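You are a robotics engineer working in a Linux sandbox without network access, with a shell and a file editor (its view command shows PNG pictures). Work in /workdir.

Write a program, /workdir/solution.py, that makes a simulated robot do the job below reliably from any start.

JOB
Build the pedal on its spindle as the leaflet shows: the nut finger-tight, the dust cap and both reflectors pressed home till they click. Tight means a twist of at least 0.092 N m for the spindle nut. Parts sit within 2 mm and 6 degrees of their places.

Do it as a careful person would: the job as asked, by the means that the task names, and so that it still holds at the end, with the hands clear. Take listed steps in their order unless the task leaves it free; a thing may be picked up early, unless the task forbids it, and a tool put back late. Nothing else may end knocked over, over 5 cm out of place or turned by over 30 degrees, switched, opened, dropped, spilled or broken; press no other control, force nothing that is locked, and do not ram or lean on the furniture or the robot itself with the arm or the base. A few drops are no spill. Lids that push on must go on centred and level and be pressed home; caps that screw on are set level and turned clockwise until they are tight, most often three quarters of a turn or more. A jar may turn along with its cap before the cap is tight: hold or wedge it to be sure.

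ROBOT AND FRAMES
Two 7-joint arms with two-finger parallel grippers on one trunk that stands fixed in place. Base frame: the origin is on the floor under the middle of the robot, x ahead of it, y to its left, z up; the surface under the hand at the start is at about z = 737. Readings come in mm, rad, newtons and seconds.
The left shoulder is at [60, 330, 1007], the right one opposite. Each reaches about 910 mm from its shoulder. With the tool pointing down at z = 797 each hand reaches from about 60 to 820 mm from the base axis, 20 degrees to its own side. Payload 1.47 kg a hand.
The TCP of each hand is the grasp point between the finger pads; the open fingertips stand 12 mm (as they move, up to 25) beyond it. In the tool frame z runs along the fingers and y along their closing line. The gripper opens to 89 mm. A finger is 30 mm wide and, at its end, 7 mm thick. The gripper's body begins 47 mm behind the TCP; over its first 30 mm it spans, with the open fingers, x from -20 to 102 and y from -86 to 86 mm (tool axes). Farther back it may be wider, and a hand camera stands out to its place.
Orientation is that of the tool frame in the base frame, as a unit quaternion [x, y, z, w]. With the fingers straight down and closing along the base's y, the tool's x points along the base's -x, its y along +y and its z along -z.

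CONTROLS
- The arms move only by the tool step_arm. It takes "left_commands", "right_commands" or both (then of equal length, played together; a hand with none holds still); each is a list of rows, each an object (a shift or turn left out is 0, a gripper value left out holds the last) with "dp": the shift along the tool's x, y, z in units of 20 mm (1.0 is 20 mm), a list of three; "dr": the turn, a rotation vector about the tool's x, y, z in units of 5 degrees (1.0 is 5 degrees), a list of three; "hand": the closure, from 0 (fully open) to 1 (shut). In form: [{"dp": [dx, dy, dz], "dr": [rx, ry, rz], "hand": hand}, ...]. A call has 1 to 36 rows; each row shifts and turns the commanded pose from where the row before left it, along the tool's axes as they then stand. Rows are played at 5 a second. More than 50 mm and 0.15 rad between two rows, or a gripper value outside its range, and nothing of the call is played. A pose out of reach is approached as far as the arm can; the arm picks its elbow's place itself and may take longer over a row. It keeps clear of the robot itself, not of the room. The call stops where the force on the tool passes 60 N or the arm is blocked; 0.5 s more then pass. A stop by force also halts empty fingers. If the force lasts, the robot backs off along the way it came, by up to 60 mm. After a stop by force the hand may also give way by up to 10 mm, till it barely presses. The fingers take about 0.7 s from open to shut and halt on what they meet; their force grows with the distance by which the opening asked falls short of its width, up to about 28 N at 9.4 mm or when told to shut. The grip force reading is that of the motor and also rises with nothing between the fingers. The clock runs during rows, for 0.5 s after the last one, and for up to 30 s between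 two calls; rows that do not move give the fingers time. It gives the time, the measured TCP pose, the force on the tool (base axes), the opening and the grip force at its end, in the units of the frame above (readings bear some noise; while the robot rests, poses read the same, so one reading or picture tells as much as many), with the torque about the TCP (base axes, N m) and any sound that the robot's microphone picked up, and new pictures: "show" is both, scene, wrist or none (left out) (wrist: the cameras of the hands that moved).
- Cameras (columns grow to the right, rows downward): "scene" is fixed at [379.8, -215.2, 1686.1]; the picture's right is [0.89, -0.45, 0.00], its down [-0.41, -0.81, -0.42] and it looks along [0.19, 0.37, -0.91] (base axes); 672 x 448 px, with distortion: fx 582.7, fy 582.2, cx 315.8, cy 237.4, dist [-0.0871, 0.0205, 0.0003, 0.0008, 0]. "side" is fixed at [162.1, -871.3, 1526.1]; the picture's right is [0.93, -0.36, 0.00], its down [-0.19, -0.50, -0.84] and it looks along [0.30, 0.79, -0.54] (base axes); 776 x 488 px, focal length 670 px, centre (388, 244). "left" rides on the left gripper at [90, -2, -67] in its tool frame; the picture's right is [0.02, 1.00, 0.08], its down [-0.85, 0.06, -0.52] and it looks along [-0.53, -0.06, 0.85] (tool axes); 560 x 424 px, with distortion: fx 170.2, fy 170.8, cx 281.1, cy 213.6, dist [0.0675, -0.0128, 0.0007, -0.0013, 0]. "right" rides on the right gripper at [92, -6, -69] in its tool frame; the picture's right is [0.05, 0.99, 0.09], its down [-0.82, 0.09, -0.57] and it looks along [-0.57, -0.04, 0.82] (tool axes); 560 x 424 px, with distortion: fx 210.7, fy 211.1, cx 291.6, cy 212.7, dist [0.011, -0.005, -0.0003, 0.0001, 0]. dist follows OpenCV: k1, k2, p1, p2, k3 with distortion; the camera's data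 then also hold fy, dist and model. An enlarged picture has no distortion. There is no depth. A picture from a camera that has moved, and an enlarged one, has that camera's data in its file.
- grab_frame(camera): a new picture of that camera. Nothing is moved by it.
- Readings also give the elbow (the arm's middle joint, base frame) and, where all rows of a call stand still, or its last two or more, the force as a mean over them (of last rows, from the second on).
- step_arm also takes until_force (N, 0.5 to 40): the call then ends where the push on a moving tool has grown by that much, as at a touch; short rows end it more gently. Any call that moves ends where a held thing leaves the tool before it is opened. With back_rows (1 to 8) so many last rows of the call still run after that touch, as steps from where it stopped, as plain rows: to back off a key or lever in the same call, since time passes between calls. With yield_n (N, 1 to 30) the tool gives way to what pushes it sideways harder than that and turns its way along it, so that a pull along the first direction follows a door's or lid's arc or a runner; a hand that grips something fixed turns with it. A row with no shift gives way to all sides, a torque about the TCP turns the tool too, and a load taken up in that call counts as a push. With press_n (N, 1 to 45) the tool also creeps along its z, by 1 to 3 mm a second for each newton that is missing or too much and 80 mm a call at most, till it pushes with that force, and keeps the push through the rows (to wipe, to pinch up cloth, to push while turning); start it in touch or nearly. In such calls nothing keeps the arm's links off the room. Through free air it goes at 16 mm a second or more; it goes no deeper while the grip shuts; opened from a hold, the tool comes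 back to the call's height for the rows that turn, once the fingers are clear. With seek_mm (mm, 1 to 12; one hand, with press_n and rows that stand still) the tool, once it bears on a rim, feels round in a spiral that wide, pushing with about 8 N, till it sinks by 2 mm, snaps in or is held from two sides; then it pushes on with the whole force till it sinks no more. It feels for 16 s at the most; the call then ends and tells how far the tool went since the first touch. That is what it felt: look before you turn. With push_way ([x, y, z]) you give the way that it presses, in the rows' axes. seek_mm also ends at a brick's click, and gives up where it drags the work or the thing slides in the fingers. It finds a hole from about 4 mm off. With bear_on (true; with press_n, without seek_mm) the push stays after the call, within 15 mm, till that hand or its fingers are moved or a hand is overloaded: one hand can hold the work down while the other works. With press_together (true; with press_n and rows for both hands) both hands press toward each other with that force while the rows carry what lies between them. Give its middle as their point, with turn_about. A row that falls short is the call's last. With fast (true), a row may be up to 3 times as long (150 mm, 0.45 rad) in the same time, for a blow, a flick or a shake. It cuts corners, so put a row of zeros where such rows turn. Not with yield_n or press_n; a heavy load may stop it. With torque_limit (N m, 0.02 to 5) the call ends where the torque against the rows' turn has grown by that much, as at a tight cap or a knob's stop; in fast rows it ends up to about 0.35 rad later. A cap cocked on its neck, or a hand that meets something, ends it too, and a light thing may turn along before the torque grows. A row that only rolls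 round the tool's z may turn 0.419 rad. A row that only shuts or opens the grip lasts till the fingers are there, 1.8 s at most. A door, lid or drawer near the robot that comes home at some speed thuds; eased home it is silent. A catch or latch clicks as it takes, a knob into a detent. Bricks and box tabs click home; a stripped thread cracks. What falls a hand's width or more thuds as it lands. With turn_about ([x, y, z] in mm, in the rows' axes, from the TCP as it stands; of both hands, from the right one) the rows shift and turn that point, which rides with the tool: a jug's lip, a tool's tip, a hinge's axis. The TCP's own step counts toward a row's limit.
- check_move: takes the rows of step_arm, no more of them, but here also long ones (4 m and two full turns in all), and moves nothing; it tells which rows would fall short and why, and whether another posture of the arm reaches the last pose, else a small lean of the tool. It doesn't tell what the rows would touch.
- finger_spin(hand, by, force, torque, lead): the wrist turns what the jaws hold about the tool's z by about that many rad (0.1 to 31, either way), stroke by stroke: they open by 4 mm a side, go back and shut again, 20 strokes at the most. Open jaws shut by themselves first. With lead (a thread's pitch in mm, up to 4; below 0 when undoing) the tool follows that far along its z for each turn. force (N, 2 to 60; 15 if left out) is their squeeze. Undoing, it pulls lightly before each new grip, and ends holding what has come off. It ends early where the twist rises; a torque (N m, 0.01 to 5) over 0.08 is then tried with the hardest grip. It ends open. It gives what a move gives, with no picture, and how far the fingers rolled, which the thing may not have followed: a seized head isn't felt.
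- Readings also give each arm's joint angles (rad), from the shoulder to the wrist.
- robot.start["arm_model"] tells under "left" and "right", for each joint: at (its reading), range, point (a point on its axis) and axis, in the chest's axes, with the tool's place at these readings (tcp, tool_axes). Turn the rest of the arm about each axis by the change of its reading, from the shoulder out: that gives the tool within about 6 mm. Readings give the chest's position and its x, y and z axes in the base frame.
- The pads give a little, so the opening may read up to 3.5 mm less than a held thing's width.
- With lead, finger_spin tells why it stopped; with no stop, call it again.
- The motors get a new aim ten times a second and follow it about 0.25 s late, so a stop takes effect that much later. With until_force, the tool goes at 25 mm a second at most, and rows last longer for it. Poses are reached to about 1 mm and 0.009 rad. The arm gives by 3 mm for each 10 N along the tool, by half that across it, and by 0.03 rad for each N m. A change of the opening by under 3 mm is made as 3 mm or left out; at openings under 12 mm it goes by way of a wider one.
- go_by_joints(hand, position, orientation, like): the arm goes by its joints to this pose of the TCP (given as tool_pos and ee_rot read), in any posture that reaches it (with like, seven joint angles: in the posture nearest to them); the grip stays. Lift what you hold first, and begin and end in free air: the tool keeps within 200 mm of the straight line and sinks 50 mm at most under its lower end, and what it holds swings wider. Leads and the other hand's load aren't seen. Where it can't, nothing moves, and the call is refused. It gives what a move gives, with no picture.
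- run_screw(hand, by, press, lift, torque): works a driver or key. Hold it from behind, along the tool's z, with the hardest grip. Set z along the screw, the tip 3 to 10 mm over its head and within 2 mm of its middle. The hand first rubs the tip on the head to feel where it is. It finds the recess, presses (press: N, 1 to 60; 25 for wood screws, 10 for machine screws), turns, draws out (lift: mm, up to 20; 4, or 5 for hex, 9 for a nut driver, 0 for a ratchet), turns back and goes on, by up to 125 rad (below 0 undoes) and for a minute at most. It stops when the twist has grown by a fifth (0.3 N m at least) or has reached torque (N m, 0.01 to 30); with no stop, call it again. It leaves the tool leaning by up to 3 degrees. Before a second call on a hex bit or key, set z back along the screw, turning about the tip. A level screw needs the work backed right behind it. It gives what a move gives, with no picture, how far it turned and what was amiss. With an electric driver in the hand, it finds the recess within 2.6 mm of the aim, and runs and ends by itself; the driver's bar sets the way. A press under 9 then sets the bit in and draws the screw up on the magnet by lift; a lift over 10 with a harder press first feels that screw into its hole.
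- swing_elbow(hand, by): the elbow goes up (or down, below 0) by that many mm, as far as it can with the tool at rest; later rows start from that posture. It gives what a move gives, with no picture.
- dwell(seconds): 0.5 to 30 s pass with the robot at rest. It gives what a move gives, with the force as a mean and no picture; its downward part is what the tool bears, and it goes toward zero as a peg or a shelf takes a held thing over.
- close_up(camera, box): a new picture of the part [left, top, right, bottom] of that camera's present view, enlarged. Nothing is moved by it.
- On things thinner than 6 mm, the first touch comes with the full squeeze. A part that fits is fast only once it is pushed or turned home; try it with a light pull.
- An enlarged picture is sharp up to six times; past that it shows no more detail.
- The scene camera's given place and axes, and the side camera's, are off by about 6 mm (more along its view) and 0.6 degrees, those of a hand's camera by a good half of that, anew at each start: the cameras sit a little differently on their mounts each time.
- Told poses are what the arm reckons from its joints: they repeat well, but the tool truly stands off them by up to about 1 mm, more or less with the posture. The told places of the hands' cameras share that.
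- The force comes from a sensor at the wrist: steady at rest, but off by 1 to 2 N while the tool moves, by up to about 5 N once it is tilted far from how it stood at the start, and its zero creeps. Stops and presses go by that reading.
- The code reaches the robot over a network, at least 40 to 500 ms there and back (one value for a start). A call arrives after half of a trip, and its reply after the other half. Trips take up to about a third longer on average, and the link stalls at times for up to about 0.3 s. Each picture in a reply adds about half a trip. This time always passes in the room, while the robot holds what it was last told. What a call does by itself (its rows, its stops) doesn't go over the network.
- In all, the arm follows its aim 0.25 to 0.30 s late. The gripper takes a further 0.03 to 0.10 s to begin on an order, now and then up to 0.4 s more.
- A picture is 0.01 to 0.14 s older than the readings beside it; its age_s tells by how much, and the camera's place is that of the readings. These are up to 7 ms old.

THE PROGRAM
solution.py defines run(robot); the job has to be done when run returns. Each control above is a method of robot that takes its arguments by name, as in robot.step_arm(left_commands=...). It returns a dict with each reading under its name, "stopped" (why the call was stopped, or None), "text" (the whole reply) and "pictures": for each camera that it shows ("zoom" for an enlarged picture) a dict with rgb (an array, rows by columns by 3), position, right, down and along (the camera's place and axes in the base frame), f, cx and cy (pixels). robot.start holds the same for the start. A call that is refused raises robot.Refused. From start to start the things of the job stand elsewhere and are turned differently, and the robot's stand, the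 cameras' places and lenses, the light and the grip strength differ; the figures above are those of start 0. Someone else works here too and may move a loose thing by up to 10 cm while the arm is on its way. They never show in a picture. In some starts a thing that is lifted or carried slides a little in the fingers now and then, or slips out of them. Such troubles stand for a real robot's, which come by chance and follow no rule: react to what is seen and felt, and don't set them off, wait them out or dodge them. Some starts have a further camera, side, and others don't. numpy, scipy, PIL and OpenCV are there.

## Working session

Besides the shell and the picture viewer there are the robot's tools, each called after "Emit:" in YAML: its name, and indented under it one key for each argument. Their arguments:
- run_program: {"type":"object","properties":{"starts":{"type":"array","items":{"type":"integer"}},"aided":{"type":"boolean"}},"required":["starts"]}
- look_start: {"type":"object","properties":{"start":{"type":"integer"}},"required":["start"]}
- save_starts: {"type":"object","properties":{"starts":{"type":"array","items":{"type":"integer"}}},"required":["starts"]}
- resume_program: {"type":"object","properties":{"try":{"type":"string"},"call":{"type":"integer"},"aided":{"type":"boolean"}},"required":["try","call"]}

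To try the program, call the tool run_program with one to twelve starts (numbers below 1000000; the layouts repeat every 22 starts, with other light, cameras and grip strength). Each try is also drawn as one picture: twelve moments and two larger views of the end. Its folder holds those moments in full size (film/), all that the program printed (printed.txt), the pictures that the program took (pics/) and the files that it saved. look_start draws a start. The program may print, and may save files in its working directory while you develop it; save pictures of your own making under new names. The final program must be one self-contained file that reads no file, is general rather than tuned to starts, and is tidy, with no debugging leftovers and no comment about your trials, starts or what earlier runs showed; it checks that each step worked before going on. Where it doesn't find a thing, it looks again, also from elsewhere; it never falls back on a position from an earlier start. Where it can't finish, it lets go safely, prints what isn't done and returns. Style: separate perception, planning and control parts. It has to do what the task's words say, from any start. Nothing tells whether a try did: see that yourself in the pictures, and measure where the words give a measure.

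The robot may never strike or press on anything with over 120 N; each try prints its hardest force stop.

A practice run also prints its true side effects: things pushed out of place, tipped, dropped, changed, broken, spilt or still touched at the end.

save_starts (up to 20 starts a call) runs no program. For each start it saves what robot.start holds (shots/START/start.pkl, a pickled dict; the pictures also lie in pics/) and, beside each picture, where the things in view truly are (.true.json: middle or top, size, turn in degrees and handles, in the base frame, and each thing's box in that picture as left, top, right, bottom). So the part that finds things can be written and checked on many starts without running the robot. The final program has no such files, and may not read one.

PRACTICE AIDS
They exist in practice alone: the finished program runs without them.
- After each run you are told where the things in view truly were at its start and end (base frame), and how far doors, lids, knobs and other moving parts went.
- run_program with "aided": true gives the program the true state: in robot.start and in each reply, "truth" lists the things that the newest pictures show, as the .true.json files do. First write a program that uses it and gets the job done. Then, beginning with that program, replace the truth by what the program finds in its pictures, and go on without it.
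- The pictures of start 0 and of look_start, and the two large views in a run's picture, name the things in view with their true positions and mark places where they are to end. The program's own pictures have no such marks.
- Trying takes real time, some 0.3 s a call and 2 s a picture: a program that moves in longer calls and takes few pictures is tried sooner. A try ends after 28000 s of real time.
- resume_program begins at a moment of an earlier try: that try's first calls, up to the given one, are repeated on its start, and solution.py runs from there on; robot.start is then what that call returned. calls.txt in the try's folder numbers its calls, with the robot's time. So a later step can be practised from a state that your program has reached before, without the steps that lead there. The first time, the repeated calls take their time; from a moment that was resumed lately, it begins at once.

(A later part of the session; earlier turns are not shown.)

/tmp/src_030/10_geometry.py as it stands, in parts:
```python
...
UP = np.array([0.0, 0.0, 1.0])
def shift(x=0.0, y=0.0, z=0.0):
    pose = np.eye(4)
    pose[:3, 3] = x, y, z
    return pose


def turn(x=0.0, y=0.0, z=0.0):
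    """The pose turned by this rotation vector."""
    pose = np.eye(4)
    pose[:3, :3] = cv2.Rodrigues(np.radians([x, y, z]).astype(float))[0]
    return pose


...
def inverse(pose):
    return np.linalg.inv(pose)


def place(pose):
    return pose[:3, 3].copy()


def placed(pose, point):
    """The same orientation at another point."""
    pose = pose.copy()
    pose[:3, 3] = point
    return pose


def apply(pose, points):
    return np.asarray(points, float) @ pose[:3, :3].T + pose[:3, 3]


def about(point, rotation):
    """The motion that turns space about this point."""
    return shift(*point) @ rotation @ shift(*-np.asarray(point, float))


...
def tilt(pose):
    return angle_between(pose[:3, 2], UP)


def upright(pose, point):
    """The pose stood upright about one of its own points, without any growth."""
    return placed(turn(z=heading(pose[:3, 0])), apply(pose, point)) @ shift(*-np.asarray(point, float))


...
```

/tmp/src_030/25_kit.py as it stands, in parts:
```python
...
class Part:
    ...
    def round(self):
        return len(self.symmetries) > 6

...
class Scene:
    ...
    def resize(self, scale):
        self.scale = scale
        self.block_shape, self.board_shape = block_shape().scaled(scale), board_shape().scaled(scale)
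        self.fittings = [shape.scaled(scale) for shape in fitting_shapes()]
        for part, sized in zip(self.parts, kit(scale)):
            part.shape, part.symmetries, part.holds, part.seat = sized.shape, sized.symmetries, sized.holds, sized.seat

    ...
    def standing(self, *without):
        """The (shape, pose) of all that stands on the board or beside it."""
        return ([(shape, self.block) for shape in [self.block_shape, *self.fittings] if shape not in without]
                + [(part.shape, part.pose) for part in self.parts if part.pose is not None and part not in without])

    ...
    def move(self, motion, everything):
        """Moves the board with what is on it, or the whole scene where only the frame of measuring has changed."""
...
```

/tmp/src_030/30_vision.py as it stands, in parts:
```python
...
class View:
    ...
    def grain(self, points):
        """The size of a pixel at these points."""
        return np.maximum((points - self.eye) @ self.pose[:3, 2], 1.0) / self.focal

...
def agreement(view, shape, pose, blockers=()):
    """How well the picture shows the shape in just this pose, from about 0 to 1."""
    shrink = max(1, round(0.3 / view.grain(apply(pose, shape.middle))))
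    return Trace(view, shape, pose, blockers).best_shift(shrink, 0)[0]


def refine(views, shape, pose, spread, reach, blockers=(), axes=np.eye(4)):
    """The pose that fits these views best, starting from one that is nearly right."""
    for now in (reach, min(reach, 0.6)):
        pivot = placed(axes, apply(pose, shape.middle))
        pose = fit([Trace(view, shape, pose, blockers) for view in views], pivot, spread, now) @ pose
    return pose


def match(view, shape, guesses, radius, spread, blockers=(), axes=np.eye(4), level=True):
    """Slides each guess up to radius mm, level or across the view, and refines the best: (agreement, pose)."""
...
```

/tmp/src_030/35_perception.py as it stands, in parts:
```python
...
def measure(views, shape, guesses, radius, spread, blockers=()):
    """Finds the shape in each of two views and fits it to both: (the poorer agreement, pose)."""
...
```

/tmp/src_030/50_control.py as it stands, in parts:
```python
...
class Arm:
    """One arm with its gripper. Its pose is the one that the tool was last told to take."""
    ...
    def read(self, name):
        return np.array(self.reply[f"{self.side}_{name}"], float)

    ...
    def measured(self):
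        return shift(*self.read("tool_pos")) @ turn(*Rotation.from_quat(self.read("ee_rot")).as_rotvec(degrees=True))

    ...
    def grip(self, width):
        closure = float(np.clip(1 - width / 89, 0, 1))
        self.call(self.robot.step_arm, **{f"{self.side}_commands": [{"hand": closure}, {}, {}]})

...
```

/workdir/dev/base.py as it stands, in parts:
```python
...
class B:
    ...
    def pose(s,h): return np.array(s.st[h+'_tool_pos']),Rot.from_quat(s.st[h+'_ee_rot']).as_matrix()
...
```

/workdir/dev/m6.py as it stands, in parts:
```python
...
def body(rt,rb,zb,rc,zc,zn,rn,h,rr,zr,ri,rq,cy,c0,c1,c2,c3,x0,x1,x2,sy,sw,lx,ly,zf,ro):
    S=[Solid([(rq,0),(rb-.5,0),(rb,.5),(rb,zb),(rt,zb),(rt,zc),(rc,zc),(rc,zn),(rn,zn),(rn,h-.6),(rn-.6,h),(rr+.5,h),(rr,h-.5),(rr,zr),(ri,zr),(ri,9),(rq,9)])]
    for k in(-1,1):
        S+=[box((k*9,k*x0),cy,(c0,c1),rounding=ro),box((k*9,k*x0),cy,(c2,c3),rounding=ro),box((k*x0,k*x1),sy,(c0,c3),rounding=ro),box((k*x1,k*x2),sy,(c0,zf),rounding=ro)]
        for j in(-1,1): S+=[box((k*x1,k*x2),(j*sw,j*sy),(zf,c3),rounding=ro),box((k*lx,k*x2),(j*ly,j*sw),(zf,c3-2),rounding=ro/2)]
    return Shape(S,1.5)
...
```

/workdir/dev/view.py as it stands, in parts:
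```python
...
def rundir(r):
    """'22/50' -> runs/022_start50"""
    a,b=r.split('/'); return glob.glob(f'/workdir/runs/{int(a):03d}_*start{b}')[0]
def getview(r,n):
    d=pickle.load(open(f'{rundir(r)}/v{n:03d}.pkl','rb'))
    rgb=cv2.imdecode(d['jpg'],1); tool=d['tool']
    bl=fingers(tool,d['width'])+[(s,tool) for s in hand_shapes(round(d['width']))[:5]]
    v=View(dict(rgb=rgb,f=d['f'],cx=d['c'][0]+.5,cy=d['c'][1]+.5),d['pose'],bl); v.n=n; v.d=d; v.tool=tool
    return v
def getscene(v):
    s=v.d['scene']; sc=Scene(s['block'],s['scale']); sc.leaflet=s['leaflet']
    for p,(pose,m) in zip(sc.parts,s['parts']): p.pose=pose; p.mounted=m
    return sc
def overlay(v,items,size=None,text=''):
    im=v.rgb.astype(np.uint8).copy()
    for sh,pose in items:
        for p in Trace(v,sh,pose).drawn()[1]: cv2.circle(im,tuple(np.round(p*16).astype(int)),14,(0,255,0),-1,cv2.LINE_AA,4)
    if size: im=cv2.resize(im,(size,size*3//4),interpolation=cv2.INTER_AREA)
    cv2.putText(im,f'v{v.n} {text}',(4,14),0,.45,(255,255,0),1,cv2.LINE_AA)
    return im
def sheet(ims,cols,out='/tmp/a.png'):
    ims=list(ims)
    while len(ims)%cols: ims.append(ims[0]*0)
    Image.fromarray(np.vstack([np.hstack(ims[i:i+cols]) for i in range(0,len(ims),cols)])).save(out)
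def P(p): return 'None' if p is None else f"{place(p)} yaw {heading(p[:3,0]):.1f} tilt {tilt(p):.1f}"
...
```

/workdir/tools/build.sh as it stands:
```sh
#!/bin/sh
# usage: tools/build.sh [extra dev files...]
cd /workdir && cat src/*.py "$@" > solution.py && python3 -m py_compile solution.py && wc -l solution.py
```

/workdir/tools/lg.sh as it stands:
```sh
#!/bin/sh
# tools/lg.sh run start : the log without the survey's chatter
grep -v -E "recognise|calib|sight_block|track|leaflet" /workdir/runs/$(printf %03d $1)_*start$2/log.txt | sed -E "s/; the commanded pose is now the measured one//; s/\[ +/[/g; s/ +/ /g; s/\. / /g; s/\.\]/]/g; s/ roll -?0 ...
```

View /tmp/a.png

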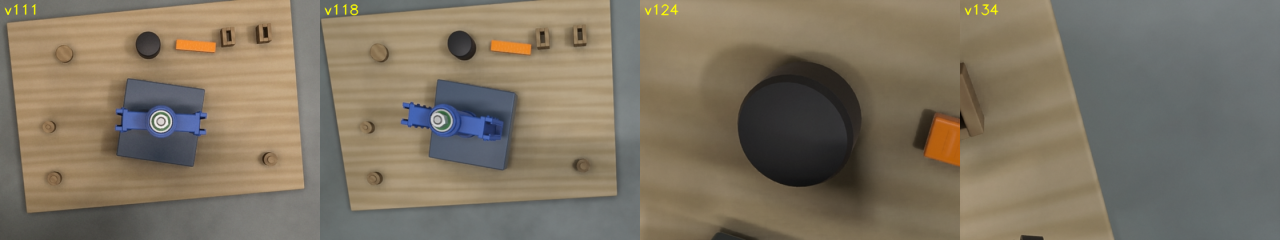

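```bash
cd /workdir && tools/lg.sh 30 3 | sed -n '1,/transfer nut/p' | grep -E "work_free|reply|transfer.*pick|UNWIND|press \[[0-9.]* 3[08]" | cut -c1-420; ls runs/030_start3/film; python3 - <<'E'
from PIL import Image
import glob
fs=sorted(glob.glob('/workdir/runs/030_start3/film/*'))[:8]
ims=[Image.open(f).convert('RGB') for f in fs]
w,h=ims[0].size
S=Image.new('RGB',(4*340,2*227))
for i,m in enumerate(ims): S.paste(m.crop((w*.2,h*.15,w*.8,h*.75)).resize((340,227)),(i%4*340,i//4*227))
S.save('/tmp/a.png')
E
```

```text
37 transfer seal left cost 7.5 w 22 pick [554 55 775] face 150 lean 5 end [622 -73 861] face 142 lean 5 h 56.2 foot [-7.17 -0 19.3 ]
56 transfer seal left cost 7.5 w 22 pick [543 62 774] face 150 lean 5 end [611 -64 859] face 142 lean 5 h 56.2 foot [6.83 -0 19.3 ]
67 work_free True -4.0:-1 -6.6:-1 -10.0:-1 w 22.0
133 press [40.8 38 3.5] 34.9 3.2:3 5.8:6 7.3:7 7.9:10 11.3:8 13.6:12 13.9:15(-4,3) 15.1:18(-4,2) 27.8:6 31.8:6 33.9:8 34.0:12 34.2:16 34.4:20 34.4:24(-3,4) 34.5:28(-4,3) 34.6:32(-4,4) 34.7:35(-4,3) 34.8:37 34.9:40 33.5:1 w 12.4
145 transfer red bearing left cost 7.4 w 22 pick [620 62 776] face 145 lean 5 end [623 -73 862] face 143 lean 5 h 52.4 foot [-7.24 -0 20.18]
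156 transfer red bearing left cost 7.4 w 22 pick [610 71 775] face 136 lean 5 end [613 -64 861] face 143 lean 5 h 52.4 foot [6.76 -0 20.18]
166 work_free True -3.4:-1 -6.9:-1 -9.8:-1 w 22.3
221 press [20 38 3.5] 5.0 2.0:2 2.2:6 2.9:12 3.9:15 3.9:18 4.0:22 4.1:27 4.3:32(-4,3) 4.8:35 5.0:39(-4,3) 4.6:2 w 12.7
253 press [18.5 38 3.5] 3.8 2.2:5 2.6:8 3.2:12 3.4:16 3.5:19 3.6:25(-5,3) 3.7:27 3.7:33(-6,4) 3.7:35 3.8:38(-4,2) 2.3:0 w 12.7
288 press [17.6 38 3.5] 10.5 1.0:4 1.2:9 2.6:13 2.7:16 2.8:20(-4,3) 2.9:23(-4,3) 3.0:27(-4,3) 3.2:31(-4,4) 3.7:34 7.0:34 10.2:34 10.5:39 9.6:3 w 12.4
296 transfer body left cost 1.3 w 30 pick [467 122 821] face 155 lean 5 end [612 -65 870] face 143 lean 5 h 0.0 foot [1.02 0 85.46]
312 transfer body left cost 1.2 w 30 pick [466 123 821] face 155 lean 5 end [611 -64 870] face 143 lean 5 h 0.0 foot [1.02 0 85.46]
326 work_free True -3.9:-1 -11.0:-1 w 29.4
397 press [17.3 30 3.5] 13.4 2.2:2 2.4:6 2.5:9 2.6:13 2.7:17 10.7:12 10.8:16 10.8:20 12.6:21 13.7:23 13.3:27 13.4:30 13.4:1 w 9.6
398 reply left ['stopped in row 4 (left hand): the held thing left the tool'] [623 -74 915] face 143 lean 10 w 12.7 F [-0.2 0.3 0.3]
449 transfer green bearing right cost 1.0 w 21 pick [588 -210 776] face 160 lean 10 end [620 -66 889] face -157 lean 10 h 12.4 foot [-7.57 -0 20.61]
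460 transfer green bearing right cost 1.1 w 21 pick [588 -212 775] face 135 lean 5 end [621 -65 888] face -157 lean 5 h 12.4 foot [-7.28 -0 20.64]
476 work_free True -0.5:-9 -0.5:-10 -1.1:0 -1.6:-6 -1.6:-5 -1.4:-3 -2.1:-4 -8.2:1 w 20.5
527 press [23.5 38 3.5] 9.9 2.2:1 2.2:6 2.3:11(-4,-2) 3.1:13 3.7:17 3.7:21 3.8:26(-5,-3) 4.7:28(-4,-2) 5.6:32(-5,-2) 7.4:34 9.8:34 9.9:38 9.7:0 w 9.9
551 press [16.2 38 3.5] 3.0 2.6:2 2.7:7 2.8:12 2.8:15 2.8:20(-4,-2) 2.8:24 2.9:29(-4,-3) 3.0:32(-4,-2) 3.0:38(-4,-3) 3.0:39 2.8:1 w 10.5
579 press [15.1 38 3.5] 2.8 2.3:2 2.4:7 2.4:12(-4,-2) 2.4:15(-4,-2) 2.5:20(-4,-3) 2.5:24(-4,-3) 2.6:28 2.8:31 2.8:36(-5,-3) 2.8:37 2.8:40 2.6:1['stopped in row 5 (right hand): the held thing left the tool'] w 9.6
607 press [15.6 38 3.5] 9.3 1.3:3 1.3:8 1.3:13(-4,-2) 1.3:16(-4,-2) 1.8:20(-6,-3) 3.5:22 3.5:26 3.6:32(-4,-3) 4.2:34(-4,-2) 7.8:34 9.1:37 9.3:40 8.7:1 w 9.6
614 transfer nut left cost 5.1 w 12 pick [682 21 775] face -177 lean 5 end [626 -75 899] face 143 lean 5 h 7.0 foot [-13.39 -0 28.06]
00_0s.png
01_49s.png
02_83s.png
03_136s.png
04_214s.png
05_335s.png
06_459s.png
07_632s.png
08_780s.png
09_961s.png
10_1193s.png
11_1425s.png
```

View /tmp/a.png

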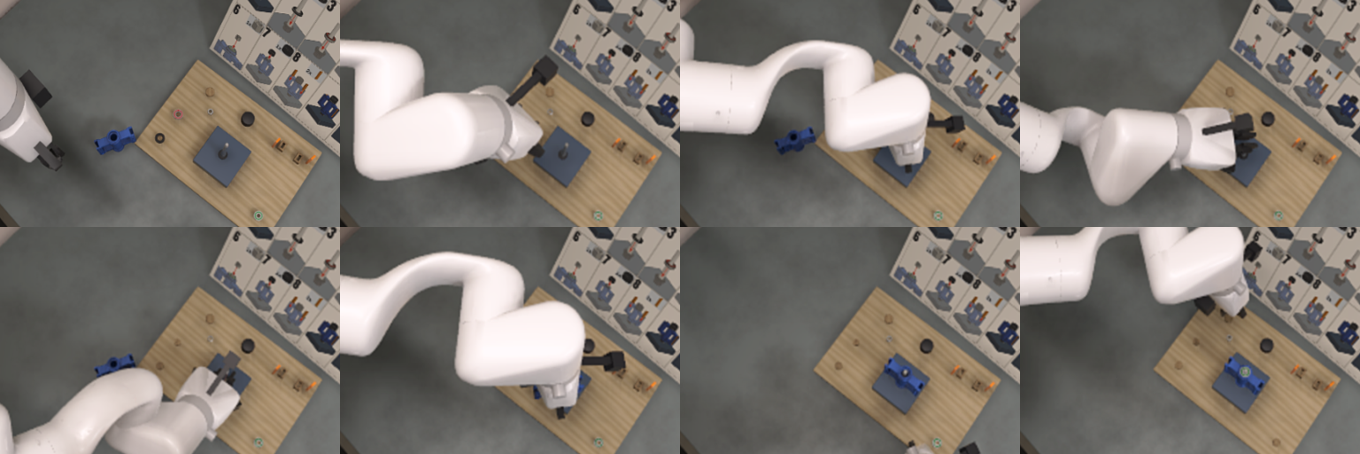

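```bash
cd /workdir && python3 - <<'E'
from PIL import Image
import glob
fs=sorted(glob.glob('/workdir/runs/030_start3/film/*'))[7:11]
ims=[Image.open(f).convert('RGB') for f in fs]
w,h=ims[0].size
S=Image.new('RGB',(4*320,2*240))
for i,m in enumerate(ims): S.paste(m.crop((w*.45,h*.28,w*.9,h*.78)).resize((320,240)),(i%4*320,0))
S.save('/tmp/b.png')
E
python3 dev/view.py 4 320 30/3:74,75,-76,-77; python3 -c "
from PIL import Image
S=Image.open('/tmp/b.png'); S.paste(Image.open('/tmp/a.png'),(0,240)); S.save('/tmp/a.png')"; python3 - <<'E'
import re
L=[l.split() for l in open('/workdir/runs/030_start3/calls.txt')]
for t in (449,520,532,650,655,658): print(t,next(l[0] for l in L if float(l[1])>=t))
E
```

```text
449 350
520 407
532 419
650 507
655 512
658 513
```

View /tmp/a.png

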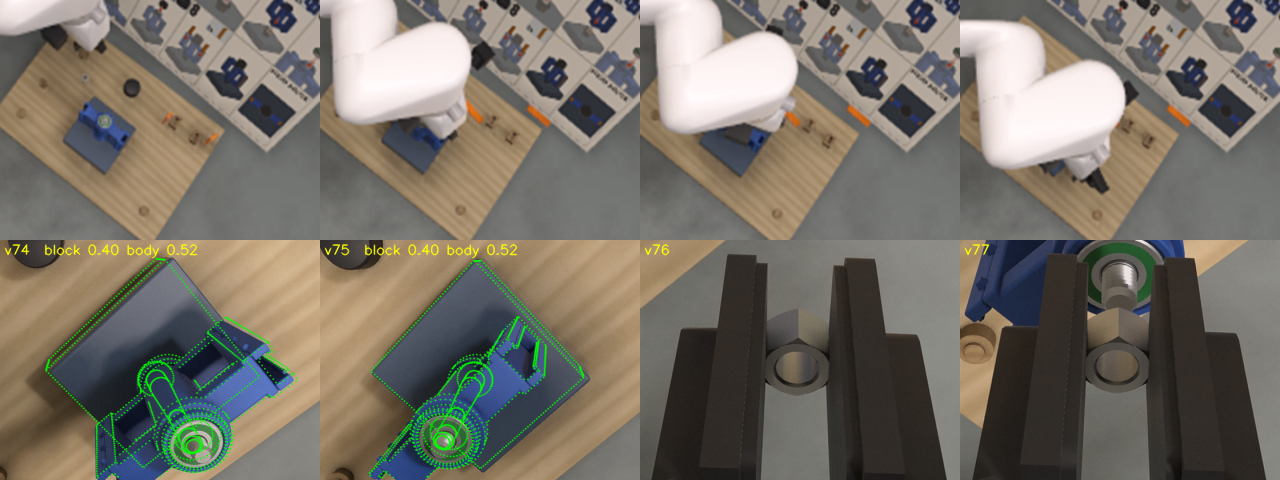

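```bash
cd /workdir && cat > /tmp/t2.py <<'E'
exec(open('/workdir/dev/view.py').read().split("if __name__")[0])
import re
R={}
for r in ('30/63','30/45','30/52','30/3'):
    seen=False
    for l in open(rundir(r)+'/log.txt'):
        if 'transfer nut' in l: seen=True
        if 'fixture True' in l and seen:
            ns=sorted({int(x) for x in re.findall(r'v(\d+):',l)})[-2:]
            vs=[getview(r,n) for n in ns]; sc=getscene(vs[1]); s=sc.scale
            for v in vs:
                if v.d['held']: v.blockers.append((next(p.shape for p in sc.parts if p.name==v.d['held'][0]),v.tool@inverse(v.d['held'][1])))
            ref=None
            for t in (1,.1,.02):
                so,bo=measure(vs,sc.body.shape,[sc.body.pose@turn(z=a) for a in (0,-6,6)],10,[4,4,4,t,t,3],sc.standing(sc.body))
                b=place(upright(bo,UP*.9*82.3*s))+UP*92.5*s
                if ref is None: ref=b
                R.setdefault(('body',t),[]).append([so,*abs(b-ref),tilt(bo)])
            for t in (.3,.02):
                sb,bl=measure(vs,sc.block_shape,[sc.block],14,[4,4,4,t,t,2],sc.standing(sc.block_shape))
                R.setdefault(('block',t),[]).append([sb,*abs(apply(bl,UP*133*s)-ref),tilt(bl)])
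for k,v in R.items():
    v=np.array(v); print(k,len(v),'score',np.percentile(v[:,0],[0,10,50]),'err med',np.median(v[:,1:],0),'90%',np.percentile(v[:,1:],90,0),'max',v[:,1:].max(0))
E
time python3 /tmp/t2.py
```

```text
('body', 1) 52 score [0.55 0.67 0.72] err med [0.   0.   0.   0.27] 90% [0.  0.  0.  0.6] max [0.   0.   0.   1.04]
('body', 0.1) 52 score [0.54 0.67 0.71] err med [0.01 0.01 0.01 0.22] 90% [0.05 0.07 0.04 0.47] max [0.19 0.41 3.62 0.67]
('body', 0.02) 52 score [0.53 0.64 0.7 ] err med [0.06 0.06 0.05 0.02] 90% [0.19 0.17 0.2  0.04] max [0.27 0.44 3.55 0.06]
('block', 0.3) 52 score [0.4  0.54 0.74] err med [0.29 0.32 0.33 0.39] 90% [2.3  1.29 1.08 0.96] max [3.08 1.87 9.64 1.25]
('block', 0.02) 52 score [0.35 0.58 0.73] err med [0.32 0.31 0.33 0.01] 90% [0.83 0.82 2.   0.03] max [3.41 3.41 6.61 0.06]
real	4m25.074s
user	4m16.457s
sys	0m0.395s
```

```bash
cd /workdir && cat > /tmp/t3.py <<'E'
exec(open('/workdir/dev/view.py').read().split("if __name__")[0])
r='30/3'; vs=[getview(r,n) for n in (74,75)]; sc=getscene(vs[1]); s=sc.scale
b=sc.body; bl=sc.standing(b); print('guess',P(b.pose))
for rad in (8,14):
  for v in vs:
    sco,p=match(v,b.shape,[b.pose],rad,[2,2,4,1,1,5],bl,level=False); print(rad,sco,P(p), v.eye, v.grain(b.middle))
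for reach in (1.5,3,5):
    p=b.pose
    for i in range(3):
        p=refine(vs,b.shape,p,[2,2,4,.1,.1,5],reach,bl); print(reach,i,P(p),[round(agreement(v,b.shape,p,bl),2) for v in vs])
for v in vs:
    q=p
    for i in range(3): q=refine([v],b.shape,q,[2,2,4,.1,.1,5],1.5,bl)
    print('single',P(q),agreement(v,b.shape,q,bl))
sheet([overlay(v,[(b.shape,p)]) for v in vs],2)
E
python3 /tmp/t3.py; sed -n 505,513p runs/030_start3/calls.txt
```

```text
guess [620.05 -65.81 785.86] yaw 97.9 tilt 0.0
8 0.5751173496246338 [618.08 -65.99 785.63] yaw 97.7 tilt 1.1 [ 698.98  -73.86 1003.41] 0.2680866602449532
8 0.7595273852348328 [618.09 -66.39 786.1 ] yaw 97.8 tilt 0.3 [ 649.75 -136.36 1004.77] 0.2701103831580013
14 0.5751173496246338 [618.08 -65.99 785.63] yaw 97.7 tilt 1.1 [ 698.98  -73.86 1003.41] 0.2680866602449532
14 0.7595273852348328 [618.09 -66.39 786.1 ] yaw 97.8 tilt 0.3 [ 649.75 -136.36 1004.77] 0.2701103831580013
1.5 0 [620.22 -66.1  785.62] yaw 97.6 tilt 0.0 [0.27, 0.31]
1.5 1 [620.38 -66.09 785.71] yaw 97.4 tilt 0.0 [0.28, 0.31]
1.5 2 [620.42 -66.08 785.72] yaw 97.4 tilt 0.0 [0.26, 0.31]
3 0 [619.67 -65.91 784.96] yaw 98.0 tilt 0.1 [0.31, 0.32]
3 1 [619.43 -65.91 784.63] yaw 98.2 tilt 0.1 [0.28, 0.32]
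3 2 [618.29 -66.05 783.72] yaw 99.1 tilt 0.3 [0.4, 0.46]
5 0 [617.97 -66.32 785.92] yaw 97.8 tilt 0.2 [0.81, 0.75]
5 1 [617.99 -66.24 785.94] yaw 97.8 tilt 0.2 [0.75, 0.76]
5 2 [617.98 -66.21 785.93] yaw 97.8 tilt 0.2 [0.75, 0.73]
single [617.94 -66.14 785.91] yaw 97.8 tilt 0.2 0.7742912173271179
single [618.1  -66.39 786.07] yaw 97.8 tilt 0.2 0.7559377551078796
505 647.0 s step_arm
506 647.8 s step_arm
507 650.1 s step_arm
508 652.0 s step_arm
509 652.1 s close_up
510 654.0 s step_arm
511 654.1 s close_up
512 656.4 s close_up
513 658.5 s step_arm
```

View /tmp/a.png

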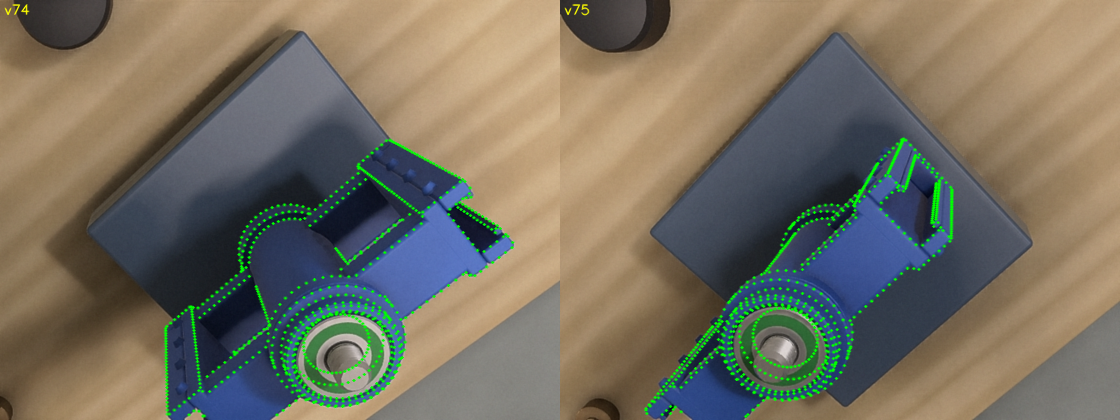

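```bash
cd /workdir && tools/lg.sh 30 3 | grep -A3 "^527" | cut -c1-200 | tail -3; sed -n 410,424p runs/030_start3/calls.txt | tr '\n' ';'; cat > dev/t_green.py <<'E'

np.set_printoptions(precision=1, suppress=True, linewidth=220)
def run(robot):
    arm=Arm(robot,'right'); axis=np.array(AXIS)
    arm.grip(10.2)
    tool=placed(arm.pose,axis+[0,0,24.8+3])
    arm.move(shift(z=25)@tool); arm.move(tool,4)
    zero=arm.force; z0=tool[2,3]; out=[]
    def show(t): out.append(f"{t}:{z0-arm.measured[2,3]:.1f}{arm.force-zero}{'S' if arm.reply['stopped'] else ''}")
    def load(F):
        for _ in range(20):
            l=arm.force-zero
            if l[2]>F: break
            arm.move(shift(*np.clip(0.25*l[:2],-2,2),-min(3.5,max(F-l[2],1.8)))@arm.pose)
        show('load')
    def wig(name,vs):
        base=arm.pose; pv=axis+place(base)-place(arm.measured)
        for v in vs:
            arm.move(about(pv,turn(*v))@base); show(name)
    x,y=tool[:3,0],tool[:3,1]
    load(34)
    for m in MODES:
        if m=='twist': wig(m,[UP*15,-UP*15,UP*0])
        if m=='roll': wig(m,[x*4,-x*4,x*0])
        if m=='pitch': wig(m,[y*4,-y*4,y*0])
        load(34)
    print('\n'.join(out))
E

```

```text
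534 fixture True [617.27 -67.33 747.73] yaw 7.7 body [-0.03 0.29 0 ] yaw 90.2 64:0.77 65:0.71 =0.71 t0.2 64:0.71 65:0.70 =0.70 t0.2 g0.930/0.930
534 mounted green bearing True [0.02 0.55 6.94] yaw -0.6 tilt 1.5 high 17 64:0.94 65:0.91 =0.92 t1.5
534 touch green bearing right cost 1.0 w 0 end [617 -67 890] face -127 lean -0 foot [-0.36 0 34.27]
410 522.8 s step_arm;411 523.6 s step_arm;412 524.5 s step_arm;413 525.4 s step_arm;414 527.0 s step_arm;415 528.3 s step_arm;416 529.9 s step_arm;417 531.7 s step_arm;418 531.8 s close_up;419 533.7 s step_arm;420 533.9 s close_up;421 537.1 s step_arm;422 538.8 s step_arm;423 540.2 s step_arm;424 541.5 s step_arm;
```

```bash
cd /workdir && echo "
AXIS=[617.3,-67.0,868.7]; MODES=['twist','roll','pitch']" > /tmp/p.py && tools/build.sh /tmp/p.py dev/t_green.py
```

```text
2039 solution.py
```

Emit:
resume_program:
  try: "030_start3"
  call: 420

```text
start 3: the program ran to its end; ended at 567 s after 31 calls; force stops 0; side effects: outer bearing is still touched; pedal body is still touched; picture: runs/031_start3/film.png
truly, at the start (base frame, mm): pedal seal middle [550.0, 58.0, 757.0], turned 88.0 degrees; red sealed bearing middle [616.0, 65.0, 758.0], turned -98.0 degrees; pedal body middle [475.0, 119.0, 774.0], turned 155.0 degrees; green sealed bearing middle [586.0, -210.0, 758.0], turned -65.0 degrees; spindle nut middle [674.0, 19.0, 752.0], turned -121.0 degrees; dust cap middle [721.0, -54.0, 757.0], turned -51.0 degrees; pedal reflector middle [723.0, -135.0, 772.0], turned 88.0 degrees; pedal reflector middle [750.0, -214.0, 772.0], turned 86.0 degrees; spindle block middle [619.0, -69.0, 809.0], turned -82.0 degrees; pedal board middle [647.0, -66.0, 748.0], turned -82.0 degrees
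truly, at the end (base frame, mm): pedal seal middle [618.0, -66.0, 787.0], turned 80.0 degrees; red sealed bearing middle [618.0, -66.0, 791.0], turned -100.0 degrees; pedal body middle [618.0, -66.0, 824.0], turned 106.0 degrees; green sealed bearing middle [618.0, -66.0, 859.0], turned -8.0 degrees; spindle nut middle [672.0, 21.0, 752.0], turned -121.0 degrees; dust cap middle [720.0, -51.0, 757.0], turned -51.0 degrees; pedal reflector middle [721.0, -132.0, 772.0], turned 88.0 degrees; pedal reflector middle [749.0, -211.0, 772.0], turned 86.0 degrees; spindle block middle [618.0, -66.0, 809.0], turned -82.0 degrees; pedal board middle [645.0, -63.0, 748.0], turned -82.0 degrees; pedal leaflet middle [898.0, -81.0, 872.0], turned -86.0 degrees
load:2.6[-2.7 -2.1 34.2]
twist:6.2[-1.5 -1.3 31. ]
twist:9.1[-0.7 -1.2 26.5]
twist:9.4[-0.7 -0.1 26.5]
load:9.5[-3.6 -1.5 34.7]
roll:9.4[-2.6 -2.5 34.9]
roll:10.0[-1.9  0.3 34. ]
roll:9.0[-2.3 -1.7  3.3]S
load:9.1[-2.9 -2.  34.8]
pitch:8.9[-4.8 -3.1 36.3]
pitch:9.4[-2.9 -2.5 34.9]
pitch:9.2[-2.4 -0.8 34.5]
load:9.2[-2.4 -0.8 34.5]
```

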